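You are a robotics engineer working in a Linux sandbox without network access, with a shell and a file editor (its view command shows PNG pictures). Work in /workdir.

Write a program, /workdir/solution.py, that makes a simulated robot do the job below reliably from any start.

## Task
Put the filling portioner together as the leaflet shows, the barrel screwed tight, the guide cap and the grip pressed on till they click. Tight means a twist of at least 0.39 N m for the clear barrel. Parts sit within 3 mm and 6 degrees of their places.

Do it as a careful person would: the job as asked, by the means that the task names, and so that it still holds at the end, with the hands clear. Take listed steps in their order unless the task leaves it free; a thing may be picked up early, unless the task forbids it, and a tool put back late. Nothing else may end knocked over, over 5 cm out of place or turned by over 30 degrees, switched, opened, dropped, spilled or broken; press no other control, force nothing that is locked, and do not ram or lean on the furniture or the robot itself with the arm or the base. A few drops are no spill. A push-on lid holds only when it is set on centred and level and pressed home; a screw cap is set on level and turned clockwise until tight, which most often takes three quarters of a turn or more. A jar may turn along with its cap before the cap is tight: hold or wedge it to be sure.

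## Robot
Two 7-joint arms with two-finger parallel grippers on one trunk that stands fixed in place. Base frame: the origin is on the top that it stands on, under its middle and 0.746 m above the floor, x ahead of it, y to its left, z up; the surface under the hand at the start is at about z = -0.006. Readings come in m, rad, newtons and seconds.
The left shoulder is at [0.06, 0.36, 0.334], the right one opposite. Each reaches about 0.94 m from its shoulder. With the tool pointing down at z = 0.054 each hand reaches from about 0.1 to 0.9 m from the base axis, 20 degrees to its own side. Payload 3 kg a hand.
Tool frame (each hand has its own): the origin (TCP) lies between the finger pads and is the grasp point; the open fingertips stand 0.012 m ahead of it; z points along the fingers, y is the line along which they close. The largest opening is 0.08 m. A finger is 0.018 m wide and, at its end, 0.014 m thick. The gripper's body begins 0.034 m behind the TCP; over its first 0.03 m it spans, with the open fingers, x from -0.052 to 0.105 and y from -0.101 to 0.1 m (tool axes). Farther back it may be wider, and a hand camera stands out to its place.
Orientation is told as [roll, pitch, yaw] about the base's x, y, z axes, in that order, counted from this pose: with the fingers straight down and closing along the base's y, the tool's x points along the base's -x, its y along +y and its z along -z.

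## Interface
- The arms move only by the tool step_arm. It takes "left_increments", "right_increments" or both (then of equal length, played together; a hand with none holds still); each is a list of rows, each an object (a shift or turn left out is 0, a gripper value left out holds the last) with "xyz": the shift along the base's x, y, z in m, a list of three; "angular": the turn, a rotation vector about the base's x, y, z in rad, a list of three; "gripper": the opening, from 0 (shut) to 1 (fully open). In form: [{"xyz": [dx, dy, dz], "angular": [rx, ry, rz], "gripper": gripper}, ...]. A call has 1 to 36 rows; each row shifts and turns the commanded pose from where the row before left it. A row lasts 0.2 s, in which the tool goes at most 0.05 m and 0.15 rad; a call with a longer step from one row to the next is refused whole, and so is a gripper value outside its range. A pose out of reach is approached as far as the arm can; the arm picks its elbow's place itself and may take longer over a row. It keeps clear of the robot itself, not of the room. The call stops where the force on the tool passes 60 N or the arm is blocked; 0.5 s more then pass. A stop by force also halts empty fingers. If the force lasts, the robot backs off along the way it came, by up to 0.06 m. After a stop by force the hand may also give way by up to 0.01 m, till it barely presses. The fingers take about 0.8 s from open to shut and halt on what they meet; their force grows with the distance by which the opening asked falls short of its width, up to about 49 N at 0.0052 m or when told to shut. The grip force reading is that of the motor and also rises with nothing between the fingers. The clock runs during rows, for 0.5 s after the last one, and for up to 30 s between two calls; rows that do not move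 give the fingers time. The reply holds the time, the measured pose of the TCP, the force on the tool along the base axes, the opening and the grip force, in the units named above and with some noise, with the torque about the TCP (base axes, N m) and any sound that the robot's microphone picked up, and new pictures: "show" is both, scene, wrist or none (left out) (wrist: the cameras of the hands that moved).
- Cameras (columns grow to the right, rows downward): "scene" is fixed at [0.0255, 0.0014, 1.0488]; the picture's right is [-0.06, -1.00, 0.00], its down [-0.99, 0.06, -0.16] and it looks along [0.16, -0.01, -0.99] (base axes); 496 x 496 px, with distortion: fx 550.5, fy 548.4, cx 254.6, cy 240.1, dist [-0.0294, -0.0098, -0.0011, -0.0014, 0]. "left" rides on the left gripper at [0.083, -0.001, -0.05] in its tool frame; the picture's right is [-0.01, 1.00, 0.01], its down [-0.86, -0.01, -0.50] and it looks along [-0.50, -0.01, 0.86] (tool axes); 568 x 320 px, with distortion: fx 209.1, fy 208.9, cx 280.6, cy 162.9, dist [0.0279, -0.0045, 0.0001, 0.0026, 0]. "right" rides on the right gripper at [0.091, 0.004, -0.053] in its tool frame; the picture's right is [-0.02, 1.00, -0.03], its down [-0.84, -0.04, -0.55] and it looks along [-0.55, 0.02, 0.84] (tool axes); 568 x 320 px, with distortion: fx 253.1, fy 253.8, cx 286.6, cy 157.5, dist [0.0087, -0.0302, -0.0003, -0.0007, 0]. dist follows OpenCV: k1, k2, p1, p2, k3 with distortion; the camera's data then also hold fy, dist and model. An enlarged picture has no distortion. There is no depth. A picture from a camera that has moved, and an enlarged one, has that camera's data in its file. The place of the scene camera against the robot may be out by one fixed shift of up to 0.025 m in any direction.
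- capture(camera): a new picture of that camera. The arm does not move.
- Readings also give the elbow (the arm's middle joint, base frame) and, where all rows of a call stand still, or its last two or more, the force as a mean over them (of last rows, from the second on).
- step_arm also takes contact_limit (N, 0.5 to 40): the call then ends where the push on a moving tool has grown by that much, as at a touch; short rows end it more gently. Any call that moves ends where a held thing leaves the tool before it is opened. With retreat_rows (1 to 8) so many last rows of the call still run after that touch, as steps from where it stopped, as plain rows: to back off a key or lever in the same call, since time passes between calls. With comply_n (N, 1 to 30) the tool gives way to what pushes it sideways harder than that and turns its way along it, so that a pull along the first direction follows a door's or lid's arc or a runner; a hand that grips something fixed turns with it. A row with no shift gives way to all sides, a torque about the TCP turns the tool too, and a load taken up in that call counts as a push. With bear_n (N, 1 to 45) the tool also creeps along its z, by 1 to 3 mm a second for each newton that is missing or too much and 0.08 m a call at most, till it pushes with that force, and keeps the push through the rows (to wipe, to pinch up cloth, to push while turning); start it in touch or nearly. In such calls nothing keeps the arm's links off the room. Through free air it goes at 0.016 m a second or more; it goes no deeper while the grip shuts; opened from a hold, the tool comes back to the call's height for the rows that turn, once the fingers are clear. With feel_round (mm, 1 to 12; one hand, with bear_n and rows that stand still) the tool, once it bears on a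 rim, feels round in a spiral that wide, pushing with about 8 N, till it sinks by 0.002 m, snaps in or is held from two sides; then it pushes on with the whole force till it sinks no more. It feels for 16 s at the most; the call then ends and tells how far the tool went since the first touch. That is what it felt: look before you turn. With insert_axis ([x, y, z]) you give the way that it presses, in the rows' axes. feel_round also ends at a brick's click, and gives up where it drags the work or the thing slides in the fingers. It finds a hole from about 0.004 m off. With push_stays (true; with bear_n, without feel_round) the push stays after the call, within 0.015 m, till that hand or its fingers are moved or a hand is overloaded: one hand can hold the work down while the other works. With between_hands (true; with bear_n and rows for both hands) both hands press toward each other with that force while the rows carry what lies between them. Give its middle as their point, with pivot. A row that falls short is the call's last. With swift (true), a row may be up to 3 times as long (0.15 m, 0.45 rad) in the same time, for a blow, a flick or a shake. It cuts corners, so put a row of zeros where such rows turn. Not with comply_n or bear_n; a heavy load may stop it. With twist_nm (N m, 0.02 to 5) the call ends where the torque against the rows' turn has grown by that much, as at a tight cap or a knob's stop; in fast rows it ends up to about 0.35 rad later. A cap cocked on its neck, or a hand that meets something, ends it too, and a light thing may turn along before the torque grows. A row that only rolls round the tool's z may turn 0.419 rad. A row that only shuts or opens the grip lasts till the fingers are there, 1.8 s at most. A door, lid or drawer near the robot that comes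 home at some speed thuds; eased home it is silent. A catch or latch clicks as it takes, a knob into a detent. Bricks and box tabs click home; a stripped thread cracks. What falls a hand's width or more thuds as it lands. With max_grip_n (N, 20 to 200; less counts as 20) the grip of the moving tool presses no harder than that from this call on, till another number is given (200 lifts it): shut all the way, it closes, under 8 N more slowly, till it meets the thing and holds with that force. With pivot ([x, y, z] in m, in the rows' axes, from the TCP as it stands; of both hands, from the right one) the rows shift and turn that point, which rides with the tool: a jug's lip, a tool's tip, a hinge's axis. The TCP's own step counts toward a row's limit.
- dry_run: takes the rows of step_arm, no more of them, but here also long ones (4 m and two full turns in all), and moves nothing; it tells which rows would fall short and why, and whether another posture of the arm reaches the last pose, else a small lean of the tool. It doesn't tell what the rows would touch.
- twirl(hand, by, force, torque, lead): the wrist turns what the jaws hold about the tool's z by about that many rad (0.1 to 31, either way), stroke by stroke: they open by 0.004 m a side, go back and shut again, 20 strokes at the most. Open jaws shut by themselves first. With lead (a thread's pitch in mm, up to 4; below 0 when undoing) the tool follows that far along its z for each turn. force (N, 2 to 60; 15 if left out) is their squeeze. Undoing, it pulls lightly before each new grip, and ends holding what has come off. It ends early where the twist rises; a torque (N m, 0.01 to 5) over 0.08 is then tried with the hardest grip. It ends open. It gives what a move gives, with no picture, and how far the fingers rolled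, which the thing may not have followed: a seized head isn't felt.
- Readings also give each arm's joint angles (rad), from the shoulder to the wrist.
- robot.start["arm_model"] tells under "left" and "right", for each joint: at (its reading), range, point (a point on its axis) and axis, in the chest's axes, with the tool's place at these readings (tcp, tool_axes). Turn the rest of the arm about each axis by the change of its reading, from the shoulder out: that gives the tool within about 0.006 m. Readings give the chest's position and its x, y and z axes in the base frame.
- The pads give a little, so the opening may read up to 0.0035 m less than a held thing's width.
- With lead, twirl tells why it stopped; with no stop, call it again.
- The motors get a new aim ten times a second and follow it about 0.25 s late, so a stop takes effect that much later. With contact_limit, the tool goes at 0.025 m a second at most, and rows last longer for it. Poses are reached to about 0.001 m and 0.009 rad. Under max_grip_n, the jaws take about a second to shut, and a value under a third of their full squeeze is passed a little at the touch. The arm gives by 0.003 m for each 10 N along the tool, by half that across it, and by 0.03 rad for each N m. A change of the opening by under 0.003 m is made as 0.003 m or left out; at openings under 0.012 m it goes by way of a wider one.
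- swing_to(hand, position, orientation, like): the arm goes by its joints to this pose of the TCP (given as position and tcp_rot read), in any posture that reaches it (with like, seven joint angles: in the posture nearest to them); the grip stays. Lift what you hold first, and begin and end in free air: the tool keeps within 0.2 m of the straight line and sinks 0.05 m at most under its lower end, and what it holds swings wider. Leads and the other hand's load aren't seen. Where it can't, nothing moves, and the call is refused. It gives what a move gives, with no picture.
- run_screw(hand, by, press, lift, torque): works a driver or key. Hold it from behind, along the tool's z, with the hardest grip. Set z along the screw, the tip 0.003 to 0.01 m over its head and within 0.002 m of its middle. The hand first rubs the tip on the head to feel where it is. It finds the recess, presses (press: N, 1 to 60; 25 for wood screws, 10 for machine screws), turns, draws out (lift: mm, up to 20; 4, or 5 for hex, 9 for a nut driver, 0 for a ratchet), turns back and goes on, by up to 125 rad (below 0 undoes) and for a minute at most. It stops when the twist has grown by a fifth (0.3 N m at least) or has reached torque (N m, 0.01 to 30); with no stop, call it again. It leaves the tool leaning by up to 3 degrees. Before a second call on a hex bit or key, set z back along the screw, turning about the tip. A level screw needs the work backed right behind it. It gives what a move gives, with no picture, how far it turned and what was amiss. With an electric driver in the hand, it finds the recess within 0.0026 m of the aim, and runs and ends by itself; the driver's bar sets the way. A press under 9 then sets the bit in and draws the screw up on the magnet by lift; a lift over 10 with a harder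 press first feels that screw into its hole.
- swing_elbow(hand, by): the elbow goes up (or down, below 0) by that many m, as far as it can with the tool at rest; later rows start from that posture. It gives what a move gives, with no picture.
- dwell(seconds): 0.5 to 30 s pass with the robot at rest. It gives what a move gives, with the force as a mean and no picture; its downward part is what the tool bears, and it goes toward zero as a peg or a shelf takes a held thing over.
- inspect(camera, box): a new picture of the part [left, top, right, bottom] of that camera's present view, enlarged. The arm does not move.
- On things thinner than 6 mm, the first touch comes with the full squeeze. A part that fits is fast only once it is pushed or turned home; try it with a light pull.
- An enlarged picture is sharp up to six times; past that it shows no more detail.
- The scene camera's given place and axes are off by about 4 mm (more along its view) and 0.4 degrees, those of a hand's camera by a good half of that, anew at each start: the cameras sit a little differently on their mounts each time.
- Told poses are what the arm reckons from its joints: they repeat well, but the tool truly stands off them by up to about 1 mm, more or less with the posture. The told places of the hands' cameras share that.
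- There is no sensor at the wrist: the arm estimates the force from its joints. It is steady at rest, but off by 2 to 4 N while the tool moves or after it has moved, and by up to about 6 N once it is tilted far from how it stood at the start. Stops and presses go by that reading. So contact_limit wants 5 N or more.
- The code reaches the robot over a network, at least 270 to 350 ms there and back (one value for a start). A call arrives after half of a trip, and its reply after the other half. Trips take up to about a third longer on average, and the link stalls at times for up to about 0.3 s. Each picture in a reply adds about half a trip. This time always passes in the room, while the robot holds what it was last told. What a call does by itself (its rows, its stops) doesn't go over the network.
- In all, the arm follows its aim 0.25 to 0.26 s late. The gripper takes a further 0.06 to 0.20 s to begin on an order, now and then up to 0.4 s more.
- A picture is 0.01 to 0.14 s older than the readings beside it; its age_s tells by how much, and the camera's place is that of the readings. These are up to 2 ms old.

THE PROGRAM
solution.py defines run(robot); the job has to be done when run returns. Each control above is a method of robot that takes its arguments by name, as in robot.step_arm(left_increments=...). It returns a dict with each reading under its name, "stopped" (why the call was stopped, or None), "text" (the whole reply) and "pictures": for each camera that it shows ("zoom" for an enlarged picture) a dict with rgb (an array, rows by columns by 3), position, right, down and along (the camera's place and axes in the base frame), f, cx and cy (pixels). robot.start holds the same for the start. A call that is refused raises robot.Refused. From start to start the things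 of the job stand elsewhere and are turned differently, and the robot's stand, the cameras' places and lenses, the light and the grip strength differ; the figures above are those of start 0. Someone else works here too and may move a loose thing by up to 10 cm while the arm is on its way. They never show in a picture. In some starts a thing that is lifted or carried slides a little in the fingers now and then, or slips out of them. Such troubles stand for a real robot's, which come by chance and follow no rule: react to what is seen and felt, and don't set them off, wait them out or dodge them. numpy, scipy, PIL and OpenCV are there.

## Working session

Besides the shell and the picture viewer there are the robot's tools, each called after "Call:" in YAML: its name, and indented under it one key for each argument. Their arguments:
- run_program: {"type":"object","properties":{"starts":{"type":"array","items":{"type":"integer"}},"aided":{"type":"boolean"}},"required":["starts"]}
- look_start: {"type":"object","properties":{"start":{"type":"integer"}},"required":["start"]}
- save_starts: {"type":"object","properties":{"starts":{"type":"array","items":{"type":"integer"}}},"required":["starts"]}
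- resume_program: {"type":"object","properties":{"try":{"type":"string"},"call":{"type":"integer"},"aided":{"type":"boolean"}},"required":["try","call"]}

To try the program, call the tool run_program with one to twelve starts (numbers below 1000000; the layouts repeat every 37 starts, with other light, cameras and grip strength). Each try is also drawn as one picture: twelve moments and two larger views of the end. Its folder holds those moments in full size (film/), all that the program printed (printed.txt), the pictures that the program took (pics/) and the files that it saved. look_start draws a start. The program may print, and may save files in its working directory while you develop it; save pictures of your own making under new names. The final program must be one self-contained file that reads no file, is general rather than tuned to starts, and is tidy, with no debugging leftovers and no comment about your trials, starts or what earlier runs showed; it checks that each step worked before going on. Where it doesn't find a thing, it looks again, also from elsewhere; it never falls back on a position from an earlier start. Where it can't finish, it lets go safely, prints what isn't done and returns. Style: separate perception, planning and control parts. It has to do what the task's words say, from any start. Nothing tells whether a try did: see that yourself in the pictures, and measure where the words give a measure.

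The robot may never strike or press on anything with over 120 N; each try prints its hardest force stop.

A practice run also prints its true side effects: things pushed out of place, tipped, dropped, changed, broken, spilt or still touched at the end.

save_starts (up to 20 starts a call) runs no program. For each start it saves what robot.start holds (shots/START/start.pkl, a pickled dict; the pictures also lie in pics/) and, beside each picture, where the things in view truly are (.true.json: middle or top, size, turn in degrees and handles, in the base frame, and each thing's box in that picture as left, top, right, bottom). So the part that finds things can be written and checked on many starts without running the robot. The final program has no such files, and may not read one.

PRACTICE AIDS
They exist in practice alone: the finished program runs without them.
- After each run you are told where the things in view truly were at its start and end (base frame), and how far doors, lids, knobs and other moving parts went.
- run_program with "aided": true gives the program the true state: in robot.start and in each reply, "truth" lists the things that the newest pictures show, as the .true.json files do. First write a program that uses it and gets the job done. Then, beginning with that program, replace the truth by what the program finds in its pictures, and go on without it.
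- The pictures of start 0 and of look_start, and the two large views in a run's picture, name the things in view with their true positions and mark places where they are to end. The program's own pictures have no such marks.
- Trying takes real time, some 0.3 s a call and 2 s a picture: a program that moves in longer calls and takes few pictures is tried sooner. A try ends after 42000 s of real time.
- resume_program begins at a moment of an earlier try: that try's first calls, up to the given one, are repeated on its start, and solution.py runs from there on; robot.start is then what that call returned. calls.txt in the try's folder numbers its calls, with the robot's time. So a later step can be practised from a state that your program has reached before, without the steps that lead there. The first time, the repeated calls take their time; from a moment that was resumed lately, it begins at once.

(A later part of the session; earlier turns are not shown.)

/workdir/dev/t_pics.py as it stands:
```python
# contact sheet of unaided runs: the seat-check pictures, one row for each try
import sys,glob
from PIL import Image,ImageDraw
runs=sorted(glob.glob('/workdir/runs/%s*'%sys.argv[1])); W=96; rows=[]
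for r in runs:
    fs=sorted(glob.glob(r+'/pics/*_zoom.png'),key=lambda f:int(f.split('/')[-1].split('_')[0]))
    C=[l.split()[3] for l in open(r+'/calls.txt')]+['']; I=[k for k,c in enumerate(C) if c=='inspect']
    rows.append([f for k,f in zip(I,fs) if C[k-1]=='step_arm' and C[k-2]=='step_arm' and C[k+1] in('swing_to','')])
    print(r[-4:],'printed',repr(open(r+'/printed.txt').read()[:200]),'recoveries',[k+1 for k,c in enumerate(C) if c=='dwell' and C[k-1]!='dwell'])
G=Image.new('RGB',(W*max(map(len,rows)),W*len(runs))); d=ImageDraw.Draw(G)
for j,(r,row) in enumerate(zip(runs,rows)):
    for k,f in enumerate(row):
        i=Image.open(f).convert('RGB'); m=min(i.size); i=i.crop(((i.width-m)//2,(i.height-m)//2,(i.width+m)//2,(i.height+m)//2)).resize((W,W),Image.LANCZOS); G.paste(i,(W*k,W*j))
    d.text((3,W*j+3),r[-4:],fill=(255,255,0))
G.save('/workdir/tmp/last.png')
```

Call:
run_program:
  starts: [3021,3022,3023,3024,3025,3026,3027,3028,3029,3030,3031,3032]

```text
start 3021: the program ran to its end; ended at 1010 s after 524 calls; force stops 0; side effects: none; picture: runs/069_start3021/film.png
truly, at the start (base frame, m): portioner stand middle [0.39, 0.216, 0.039], turned 119.0 degrees; steel nozzle middle [0.248, 0.352, 0.017], turned -129.0 degrees; red valve middle [0.348, 0.477, 0.007], turned 177.0 degrees; white seal ring middle [0.447, 0.603, 0.003], turned -180.0 degrees; piston middle [0.379, 0.364, 0.05], turned -58.0 degrees; blue piston ring middle [0.001, -0.082, 0.003], turned 144.0 degrees; brass portion sleeve middle [0.207, 0.232, 0.007], turned -106.0 degrees; clear barrel middle [0.284, 0.652, 0.026], turned -168.0 degrees; black guide cap middle [0.274, -0.019, 0.006], turned 90.0 degrees; red piston grip middle [0.33,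 0.085, 0.014], turned 91.0 degrees; portioner leaflet middle [0.6, 0.251, 0.141], turned -92.0 degrees; drying block middle [0.27, 0.474, 0.015], turned -92.0 degrees
truly, at the end (base frame, m): portioner stand middle [0.39, 0.215, 0.039], turned 120.0 degrees; piston middle [0.399, 0.22, 0.153], turned -58.0 degrees; blue piston ring middle [0.399, 0.22, 0.113], turned 84.0 degrees; brass portion sleeve middle [0.398, 0.219, 0.183], turned -1.0 degrees; clear barrel middle [0.398, 0.22, 0.118], turned -130.0 degrees; black guide cap middle [0.398, 0.22, 0.167], turned 126.0 degrees; red piston grip middle [0.399, 0.22, 0.209], turned 92.0 degrees

start 3022: the program ran to its end; ended at 868 s after 414 calls; force stops 0; side effects: none; picture: runs/069_start3022/film.png
truly, at the start (base frame, m): portioner stand middle [0.232, 0.039, 0.041], turned 88.0 degrees; steel nozzle middle [0.347, 0.284, 0.017], turned 149.0 degrees; red valve middle [0.454, 0.326, 0.006], turned 75.0 degrees; white seal ring middle [0.3, 0.467, 0.002], turned 176.0 degrees; piston middle [0.519, -0.232, 0.053], turned -3.0 degrees; blue piston ring middle [0.214, -0.312, 0.001], turned 14.0 degrees; brass portion sleeve middle [0.472, -0.006, 0.006], turned 104.0 degrees; clear barrel middle [0.423, 0.091, 0.026], turned 98.0 degrees; black guide cap middle [0.363, -0.052, 0.005], turned 175.0 degrees; red piston grip middle [0.276, -0.125, 0.013], turned 90.0 degrees; portioner leaflet middle [0.609, 0.115, 0.134], turned -85.0 degrees; drying block middle [0.254, 0.296, 0.015], turned -85.0 degrees
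truly, at the end (base frame, m): portioner stand middle [0.233, 0.037, 0.041], turned 85.0 degrees; piston middle [0.244, 0.036, 0.165], turned 12.0 degrees; blue piston ring middle [0.244, 0.036, 0.122], turned -64.0 degrees; brass portion sleeve middle [0.244, 0.037, 0.198], turned 165.0 degrees; clear barrel middle [0.243, 0.036, 0.127], turned -6.0 degrees; black guide cap middle [0.243, 0.036, 0.18], turned 30.0 degrees; red piston grip middle [0.244, 0.036, 0.226], turned 41.0 degrees

start 3023: the program ran to its end; ended at 881 s after 429 calls; force stops 0; side effects: none; picture: runs/069_start3023/film.png
truly, at the start (base frame, m): portioner stand middle [0.236, -0.052, 0.042], turned -100.0 degrees; steel nozzle middle [0.155, -0.472, 0.018], turned 153.0 degrees; red valve middle [0.34, 0.227, 0.007], turned -152.0 degrees; white seal ring middle [0.331, 0.324, 0.002], turned 24.0 degrees; piston middle [0.363, -0.022, 0.054], turned 95.0 degrees; blue piston ring middle [0.436, -0.443, 0.002], turned 51.0 degrees; brass portion sleeve middle [0.221, -0.241, 0.007], turned -158.0 degrees; clear barrel middle [0.453, 0.236, 0.027], turned 8.0 degrees; black guide cap middle [0.358, -0.202, 0.006], turned -152.0 degrees; red piston grip middle [0.386, 0.15, 0.014], turned -69.0 degrees; portioner leaflet middle [0.589, -0.106, 0.138], turned -96.0 degrees
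truly, at the end (base frame, m): portioner stand middle [0.235, -0.053, 0.042], turned -100.0 degrees; red valve middle [0.226, -0.05, 0.096], turned -130.0 degrees; white seal ring middle [0.226, -0.05, 0.101], turned -10.0 degrees; piston middle [0.225, -0.05, 0.168], turned -11.0 degrees; brass portion sleeve middle [0.225, -0.05, 0.201], turned -58.0 degrees; clear barrel middle [0.225, -0.051, 0.129], turned -3.0 degrees; black guide cap middle [0.225, -0.051, 0.183], turned 127.0 degrees; red piston grip middle [0.225, -0.05, 0.229], turned 7.0 degrees

start 3024: the program ran to its end; ended at 710 s after 360 calls; force stops 0; side effects: none; picture: runs/069_start3024/film.png
truly, at the start (base frame, m): portioner stand middle [0.198, -0.176, 0.032], turned 102.0 degrees; steel nozzle middle [0.121, 0.177, 0.01], turned -148.0 degrees; red valve middle [0.439, -0.152, 0.0], turned -108.0 degrees; white seal ring middle [0.533, 0.258, -0.004], turned 60.0 degrees; piston middle [0.14, 0.097, 0.043], turned -155.0 degrees; blue piston ring middle [0.08, 0.059, -0.005], turned 58.0 degrees; brass portion sleeve middle [0.319, -0.218, 0.0], turned -141.0 degrees; clear barrel middle [0.227, -0.022, 0.018], turned 148.0 degrees; black guide cap middle [0.385, -0.012, -0.001], turned -113.0 degrees; red piston grip middle [0.329, -0.155, 0.007], turned -109.0 degrees; portioner leaflet middle [0.579, -0.151, 0.126], turned -87.0 degrees; small bamboo basket middle [0.289, -0.641, 0.017], turned -7.0 degrees; drying block middle [0.289, 0.168, 0.008], turned -60.0 degrees
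truly, at the end (base frame, m): portioner stand middle [0.198, -0.178, 0.032], turned 101.0 degrees; steel nozzle middle [0.207, -0.176, 0.062], turned 76.0 degrees; white seal ring middle [0.207, -0.176, 0.086], turned -32.0 degrees; piston middle [0.208, -0.176, 0.146], turned -111.0 degrees; blue piston ring middle [0.208, -0.176, 0.107], turned 78.0 degrees; brass portion sleeve middle [0.208, -0.177, 0.178], turned -126.0 degrees; clear barrel middle [0.207, -0.176, 0.111], turned 17.0 degrees; black guide cap middle [0.208, -0.176, 0.161], turned 157.0 degrees; red piston grip middle [0.208, -0.176, 0.203], turned -122.0 degrees

start 3025: the program ran to its end; ended at 1113 s after 537 calls; force stops 0; side effects: none; picture: runs/069_start3025/film.png
truly, at the start (base frame, m): portioner stand middle [0.377, 0.249, 0.03], turned 147.0 degrees; steel nozzle middle [0.298, 0.432, 0.009], turned -61.0 degrees; red valve middle [0.24, 0.336, 0.0], turned -73.0 degrees; white seal ring middle [0.538, 0.581, -0.004], turned 24.0 degrees; piston middle [0.16, -0.043, 0.041], turned -135.0 degrees; blue piston ring middle [0.041, -0.156, -0.005], turned -48.0 degrees; brass portion sleeve middle [0.415, -0.057, 0.0], turned -32.0 degrees; clear barrel middle [0.395, 0.46, 0.017], turned -41.0 degrees; black guide cap middle [0.384, 0.1, -0.001], turned -67.0 degrees; red piston grip middle [0.15, 0.183, 0.006], turned -83.0 degrees; portioner leaflet middle [0.591, 0.276, 0.129], turned -83.0 degrees; drying block middle [0.236, 0.476, 0.007], turned -98.0 degrees
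truly, at the end (base frame, m): portioner stand middle [0.377, 0.25, 0.03], turned 147.0 degrees; piston middle [0.382, 0.258, 0.14], turned -119.0 degrees; blue piston ring middle [0.382, 0.258, 0.102], turned 123.0 degrees; brass portion sleeve middle [0.382, 0.258, 0.17], turned -84.0 degrees; clear barrel middle [0.382, 0.258, 0.107], turned -140.0 degrees; black guide cap middle [0.382, 0.258, 0.154], turned -82.0 degrees; red piston grip middle [0.382, 0.258, 0.194], turned -162.0 degrees

start 3026: the program ran to its end; ended at 934 s after 486 calls; force stops 0; side effects: none; picture: runs/069_start3026/film.png
truly, at the start (base frame, m): portioner stand middle [0.201, 0.093, 0.037], turned -84.0 degrees; steel nozzle middle [0.221, 0.321, 0.014], turned -179.0 degrees; red valve middle [0.242, -0.098, 0.002], turned -116.0 degrees; white seal ring middle [0.401, -0.098, -0.002], turned -123.0 degrees; piston middle [0.357, -0.174, 0.05], turned -40.0 degrees; blue piston ring middle [0.545, -0.247, -0.002], turned -147.0 degrees; brass portion sleeve middle [0.419, 0.011, 0.002], turned -161.0 degrees; clear barrel middle [0.3, 0.231, 0.023], turned 173.0 degrees; black guide cap middle [0.357, -0.276, 0.001], turned 152.0 degrees; red piston grip middle [0.54, -0.118, 0.01], turned 156.0 degrees; portioner leaflet middle [0.613, 0.177, 0.12], turned -92.0 degrees; small bamboo basket middle [0.317, -0.494, 0.019], turned -65.0 degrees; drying block middle [0.385, 0.287, 0.011], turned -70.0 degrees; small bamboo basket middle [0.567, -0.585, 0.019], turned -63.0 degrees
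truly, at the end (base frame, m): portioner stand middle [0.201, 0.093, 0.037], turned -87.0 degrees; steel nozzle middle [0.191, 0.092, 0.071], turned -159.0 degrees; red valve middle [0.191, 0.091, 0.091], turned -164.0 degrees; white seal ring middle [0.191, 0.091, 0.097], turned 43.0 degrees; brass portion sleeve middle [0.19, 0.092, 0.196], turned -41.0 degrees; clear barrel middle [0.19, 0.092, 0.124], turned 27.0 degrees; black guide cap middle [0.19, 0.092, 0.178], turned -166.0 degrees; red piston grip middle [0.19, 0.093, 0.224], turned -106.0 degrees

start 3027: the program ran to its end; ended at 1345 s after 633 calls; force stops 0; side effects: none; picture: runs/069_start3027/film.png
truly, at the start (base frame, m): portioner stand middle [0.305, -0.091, 0.035], turned -3.0 degrees; steel nozzle middle [0.287, 0.051, 0.011], turned -168.0 degrees; red valve middle [0.178, 0.126, 0.0], turned -21.0 degrees; white seal ring middle [0.164, 0.041, -0.004], turned -55.0 degrees; piston middle [0.11, -0.174, 0.047], turned -20.0 degrees; blue piston ring middle [0.221, -0.408, -0.004], turned -160.0 degrees; brass portion sleeve middle [0.405, -0.065, 0.0], turned -162.0 degrees; clear barrel middle [0.436, 0.152, 0.02], turned -33.0 degrees; black guide cap middle [0.449, -0.178, -0.001], turned -14.0 degrees; red piston grip middle [0.426, -0.396, 0.008], turned 133.0 degrees; portioner leaflet middle [0.603, -0.125, 0.123], turned -97.0 degrees
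truly, at the end (base frame, m): portioner stand middle [0.304, -0.09, 0.035], turned -4.0 degrees; blue piston ring middle [0.304, -0.101, 0.116], turned 126.0 degrees; brass portion sleeve middle [0.304, -0.101, 0.191], turned -126.0 degrees; clear barrel middle [0.304, -0.101, 0.121], turned 179.0 degrees; black guide cap middle [0.304, -0.101, 0.173], turned -164.0 degrees; red piston grip middle [0.303, -0.101, 0.219], turned 171.0 degrees

start 3028: the program ran to its end; ended at 871 s after 465 calls; force stops 0; side effects: none; picture: runs/069_start3028/film.png
truly, at the start (base frame, m): portioner stand middle [0.31, 0.113, 0.035], turned -3.0 degrees; steel nozzle middle [0.152, -0.182, 0.013], turned 110.0 degrees; red valve middle [0.355, 0.297, 0.003], turned 29.0 degrees; white seal ring middle [0.623, 0.543, -0.002], turned 148.0 degrees; piston middle [0.458, 0.127, 0.046], turned 179.0 degrees; blue piston ring middle [0.161, 0.131, -0.002], turned -118.0 degrees; brass portion sleeve middle [0.42, 0.288, 0.003], turned 176.0 degrees; clear barrel middle [0.408, 0.438, 0.021], turned 44.0 degrees; black guide cap middle [0.152, 0.005, 0.002], turned 30.0 degrees; red piston grip middle [0.249, 0.274, 0.009], turned 1.0 degrees; portioner leaflet middle [0.604, 0.185, 0.124], turned -91.0 degrees; drying block middle [0.277, 0.404, 0.01], turned -100.0 degrees
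truly, at the end (base frame, m): portioner stand middle [0.309, 0.112, 0.035], turned -4.0 degrees; steel nozzle middle [0.309, 0.102, 0.066], turned -1.0 degrees; red valve middle [0.308, 0.102, 0.085], turned -78.0 degrees; white seal ring middle [0.308, 0.103, 0.09], turned 21.0 degrees; piston middle [0.309, 0.102, 0.151], turned -91.0 degrees; blue piston ring middle [0.309, 0.103, 0.11], turned -178.0 degrees; brass portion sleeve middle [0.309, 0.103, 0.182], turned -139.0 degrees; clear barrel middle [0.309, 0.102, 0.115], turned 3.0 degrees; black guide cap middle [0.309, 0.103, 0.166], turned 60.0 degrees; red piston grip middle [0.309, 0.102, 0.207], turned 97.0 degrees

start 3029: the program ran to its end; ended at 1603 s after 773 calls; force stops 0; side effects: none; picture: runs/069_start3029/film.png
truly, at the start (base frame, m): portioner stand middle [0.183, 0.007, 0.034], turned -96.0 degrees; steel nozzle middle [0.317, 0.032, 0.011], turned 173.0 degrees; red valve middle [0.413, 0.137, 0.0], turned 121.0 degrees; white seal ring middle [0.174, 0.359, -0.004], turned -81.0 degrees; piston middle [0.156, -0.207, 0.045], turned 167.0 degrees; blue piston ring middle [0.072, -0.24, -0.005], turned -73.0 degrees; brass portion sleeve middle [0.367, 0.067, 0.0], turned -67.0 degrees; clear barrel middle [0.148, 0.195, 0.019], turned 125.0 degrees; black guide cap middle [0.309, -0.266, -0.001], turned -110.0 degrees; red piston grip middle [0.224, -0.267, 0.007], turned -159.0 degrees; portioner leaflet middle [0.59, 0.005, 0.119], turned -91.0 degrees; small bamboo basket middle [0.435, -0.618, 0.015], turned -94.0 degrees; small bamboo basket middle [0.203, -0.544, 0.015], turned -43.0 degrees
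truly, at the end (base frame, m): portioner stand middle [0.184, 0.006, 0.034], turned -97.0 degrees; blue piston ring middle [0.174, 0.008, 0.112], turned -119.0 degrees; brass portion sleeve middle [0.174, 0.008, 0.185], turned -56.0 degrees; clear barrel middle [0.174, 0.008, 0.117], turned -148.0 degrees; black guide cap middle [0.174, 0.008, 0.168], turned -147.0 degrees; red piston grip middle [0.174, 0.008, 0.213], turned 100.0 degrees

start 3030: the program ran to its end; ended at 975 s after 506 calls; force stops 0; side effects: none; picture: runs/069_start3030/film.png
truly, at the start (base frame, m): portioner stand middle [0.346, -0.072, 0.041], turned -75.0 degrees; steel nozzle middle [0.376, -0.194, 0.019], turned 164.0 degrees; red valve middle [0.369, 0.035, 0.009], turned 132.0 degrees; white seal ring middle [0.503, 0.238, 0.005], turned -2.0 degrees; piston middle [0.231, -0.174, 0.053], turned -46.0 degrees; blue piston ring middle [0.248, -0.431, 0.004], turned 69.0 degrees; brass portion sleeve middle [0.445, -0.192, 0.009], turned 6.0 degrees; clear barrel middle [0.395, 0.184, 0.028], turned -132.0 degrees; black guide cap middle [0.433, -0.335, 0.008], turned -11.0 degrees; portioner leaflet middle [0.597, -0.062, 0.135], turned -95.0 degrees; drying block middle [0.283, 0.151, 0.017], turned -95.0 degrees; small bamboo basket middle [0.25, -0.668, 0.027], turned 10.0 degrees
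truly, at the end (base frame, m): portioner stand middle [0.348, -0.074, 0.041], turned -80.0 degrees; piston middle [0.338, -0.076, 0.158], turned -60.0 degrees; blue piston ring middle [0.338, -0.076, 0.117], turned 106.0 degrees; brass portion sleeve middle [0.338, -0.076, 0.188], turned -176.0 degrees; clear barrel middle [0.338, -0.076, 0.122], turned -101.0 degrees; black guide cap middle [0.338, -0.076, 0.172], turned -110.0 degrees; red piston grip middle [0.338, -0.077, 0.215], turned -117.0 degrees

start 3031: the program ran to its end; ended at 922 s after 459 calls; force stops 0; side effects: none; picture: runs/069_start3031/film.png
truly, at the start (base frame, m): portioner stand middle [0.243, -0.081, 0.041], turned -83.0 degrees; steel nozzle middle [0.378, 0.008, 0.017], turned -43.0 degrees; red valve middle [0.367, -0.449, 0.006], turned 45.0 degrees; white seal ring middle [0.525, 0.14, 0.001], turned 104.0 degrees; piston middle [0.319, -0.233, 0.054], turned -138.0 degrees; blue piston ring middle [0.21, -0.298, 0.001], turned 171.0 degrees; brass portion sleeve middle [0.396, -0.07, 0.006], turned 56.0 degrees; clear barrel middle [0.294, 0.256, 0.026], turned 167.0 degrees; black guide cap middle [0.188, -0.219, 0.005], turned 176.0 degrees; red piston grip middle [0.333, -0.333, 0.013], turned 92.0 degrees; portioner leaflet middle [0.58, -0.187, 0.131], turned -95.0 degrees; small bamboo basket middle [0.262, -0.701, 0.023], turned -78.0 degrees; drying block middle [0.304, 0.109, 0.071], turned 69.0 degrees
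truly, at the end (base frame, m): portioner stand middle [0.243, -0.081, 0.041], turned -84.0 degrees; white seal ring middle [0.233, -0.084, 0.101], turned 88.0 degrees; piston middle [0.232, -0.082, 0.169], turned -139.0 degrees; blue piston ring middle [0.232, -0.083, 0.125], turned -143.0 degrees; brass portion sleeve middle [0.232, -0.082, 0.202], turned -139.0 degrees; clear barrel middle [0.232, -0.082, 0.13], turned -64.0 degrees; black guide cap middle [0.232, -0.082, 0.184], turned 123.0 degrees; red piston grip middle [0.232, -0.082, 0.231], turned 118.0 degrees

start 3032: the program ran to its end; ended at 793 s after 398 calls; force stops 0; side effects: none; picture: runs/069_start3032/film.png
truly, at the start (base frame, m): portioner stand middle [0.266, 0.069, 0.035], turned -137.0 degrees; steel nozzle middle [0.405, 0.275, 0.012], turned 63.0 degrees; white seal ring middle [0.674, 0.365, -0.003], turned 102.0 degrees; piston middle [0.401, -0.071, 0.047], turned 169.0 degrees; blue piston ring middle [0.308, -0.122, -0.003], turned -100.0 degrees; brass portion sleeve middle [0.211, -0.258, 0.001], turned 4.0 degrees; clear barrel middle [0.531, 0.354, 0.021], turned -9.0 degrees; black guide cap middle [0.125, -0.119, 0.0], turned 85.0 degrees; red piston grip middle [0.111, -0.213, 0.009], turned -27.0 degrees; portioner leaflet middle [0.601, 0.061, 0.125], turned -97.0 degrees; small bamboo basket middle [0.406, -0.608, 0.016], turned -31.0 degrees; small bamboo basket middle [0.218, -0.483, 0.016], turned 4.0 degrees
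truly, at the end (base frame, m): portioner stand middle [0.266, 0.069, 0.035], turned -138.0 degrees; steel nozzle middle [0.259, 0.077, 0.067], turned 137.0 degrees; red valve middle [0.259, 0.077, 0.087], turned 43.0 degrees; white seal ring middle [0.259, 0.077, 0.092], turned -52.0 degrees; piston middle [0.259, 0.077, 0.156], turned -131.0 degrees; blue piston ring middle [0.259, 0.077, 0.114], turned -113.0 degrees; brass portion sleeve middle [0.26, 0.077, 0.187], turned -101.0 degrees; clear barrel middle [0.259, 0.077, 0.119], turned -102.0 degrees; black guide cap middle [0.259, 0.077, 0.17], turned 65.0 degrees; red piston grip middle [0.259, 0.077, 0.215], turned -139.0 degrees
```

```bash
cd /workdir; python3 dev/t_pics.py '06[45]' >/dev/null; cp tmp/last.png tmp/last_v1.png; python3 dev/t_pics.py 069
```

```text
3021 printed '' recoveries [321, 381]
3022 printed '' recoveries [332]
3023 printed '' recoveries [54]
3024 printed '' recoveries []
3025 printed '' recoveries [52, 408]
3026 printed '' recoveries [110, 149]
3027 printed '' recoveries [115, 170, 224, 518]
3028 printed '' recoveries [203]
3029 printed '' recoveries [305, 357, 401, 450, 518, 578]
3030 printed '' recoveries [140, 414]
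3031 printed '' recoveries [70]
3032 printed '' recoveries []
```

View /workdir/tmp/last.png

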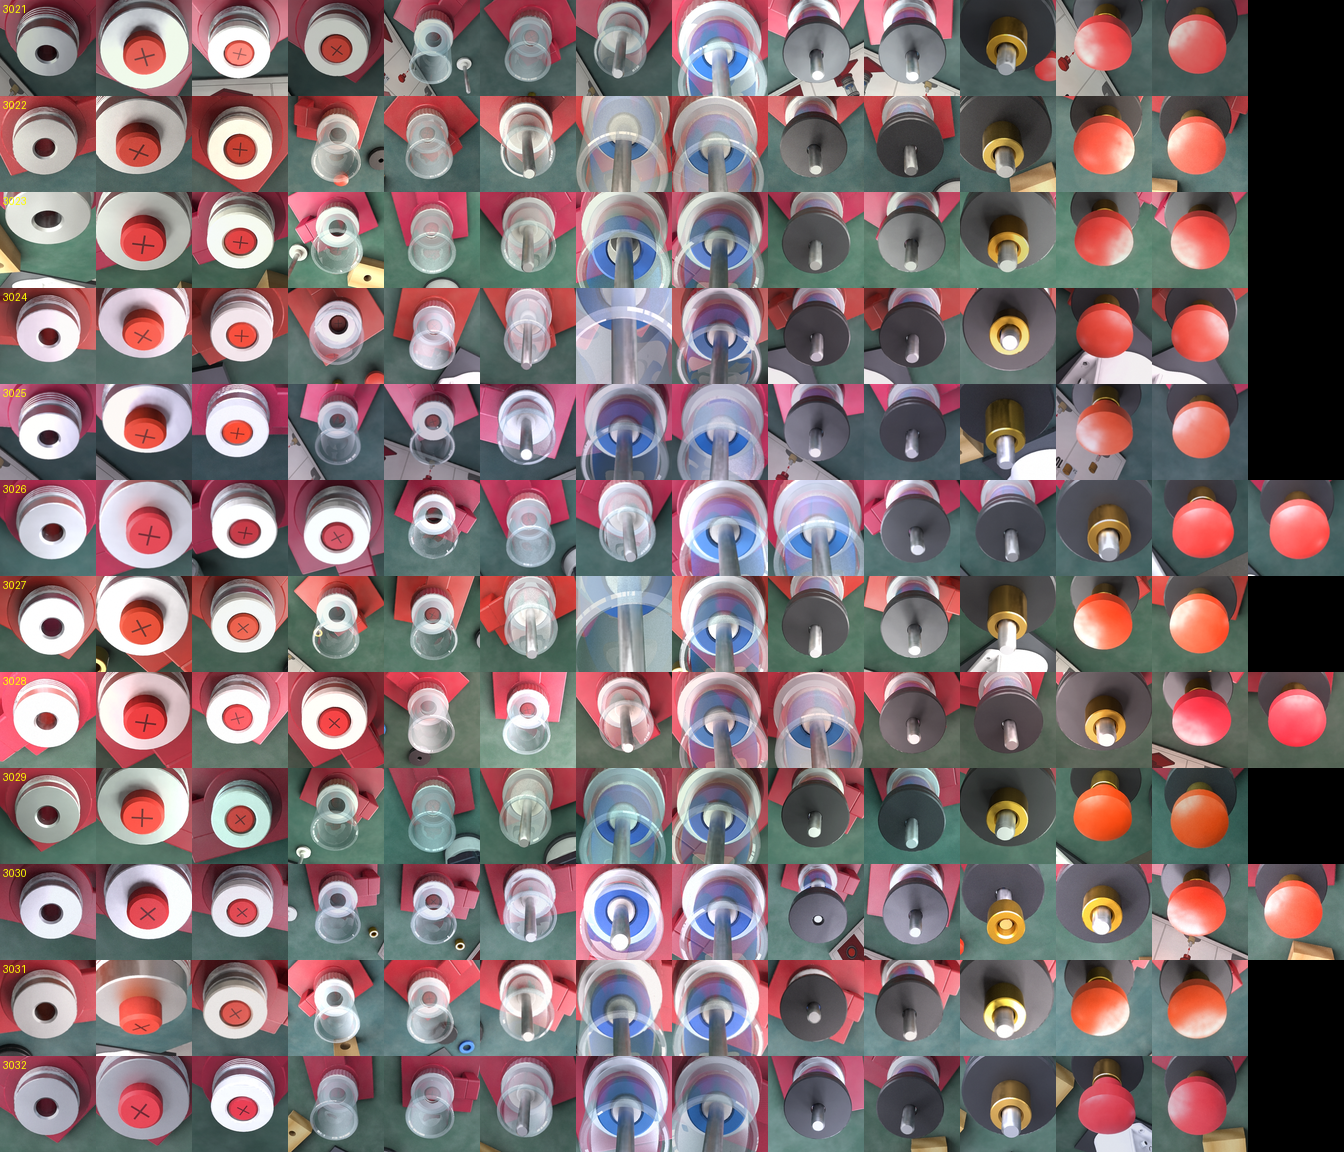

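```bash
cd /workdir && cat src/*.py | cmp - solution.py && echo same && cmp solution.py /tmp/final_v2.py && echo same2 && wc solution.py && python3 -c "import ast;ast.parse(open('solution.py').read());print('ok')" && grep -n "open(\|pickle\|truth\|imwrite\|\.save" solution.py; ls runs | tail -14
```

```text
same
same2
  2173  12437 107536 solution.py
ok
067_start98
068_start2031
069_start3021
069_start3022
069_start3023
069_start3024
069_start3025
069_start3026
069_start3027
069_start3028
069_start3029
069_start3030
069_start3031
069_start3032
```

```bash
cd /workdir && for d in runs/069_*; do echo "== $d"; cat $d/printed.txt | head -8; done; grep -n -i "leaflet\|TIGHT\|ORDER" solution.py | head -30
```

```text
== runs/069_start3021
== runs/069_start3022
== runs/069_start3023
== runs/069_start3024
== runs/069_start3025
== runs/069_start3026
== runs/069_start3027
== runs/069_start3028
== runs/069_start3029
== runs/069_start3030
== runs/069_start3031
== runs/069_start3032
295:    """One step of the leaflet, with lengths at the nominal size.
353:    def shows(self, pixels, border=0):
354:        return np.all((pixels >= border) & (pixels <= np.array(self.rgb.shape[1::-1]) - 1 - border), -1)
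684:    LEAFLET = np.array([0.192, 0.418, 0.264])
700:            self.heights = np.minimum(self._carve(overviews, self.on_table & ~bare), self._leaflet(bare))
741:    def _leaflet(self, bare):
742:        """A bound on the heights: the leaflet's front slopes back, which no picture from above can show."""
746:            depth, width, height = scale * self.LEAFLET
774:    def to_border(self, points):
778:        return self.CELL * ndimage.map_coordinates(field, cells, order=1, mode="nearest")
782:        return ndimage.map_coordinates(self.field, np.moveaxis(cells, -1, 0), order=1, mode="nearest")
897:        """How far points are from the table's border and from all things but one part."""
899:                      + [self.surroundings.to_clutter(points), self.surroundings.to_border(points)], 0)
1178:            tight = np.minimum(*self.space.room(part)) < wanted
1179:            if tight.any():
1180:                return way[max(first + tight.argmax() - 2, 0)]
1232:    """The roomiest route that is found. Out of a tight spot, it may begin with the way that the arm came."""
1391:        In a tight spot, a tall part is taken off its middle, and a long one that lies is taken askew or lower down.
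1491:        """The station and the push that get a part out of a tight spot."""
1621:        border = margin * view.f / np.linalg.norm(points - view.camera.p, axis=1).min()
1623:        half = np.minimum(np.maximum(np.ptp(pixels, 0) / 2 + border, 24), size / 2)
1698:    # The twist's reading is rough: the barrel is tight once so many readings in a row have such a mean (N m).
1699:    TIGHT = ((1, 1.1), (2, 0.85), (6, 0.65), (14, 0.5))
2059:        """One clockwise stroke. Bearing down keeps the stand from turning along. True once the barrel is tight."""
2074:            if any(sum(twists[-count:]) > count * mean for count, mean in self.TIGHT):
2082:            tight = self.turn_barrel(step, stroke)
2088:            if tight:
2091:        raise Trouble("the barrel doesn't get tight")
2106:        They also turn, which frees a wedged part; only clockwise, so that the barrel stays tight.
```

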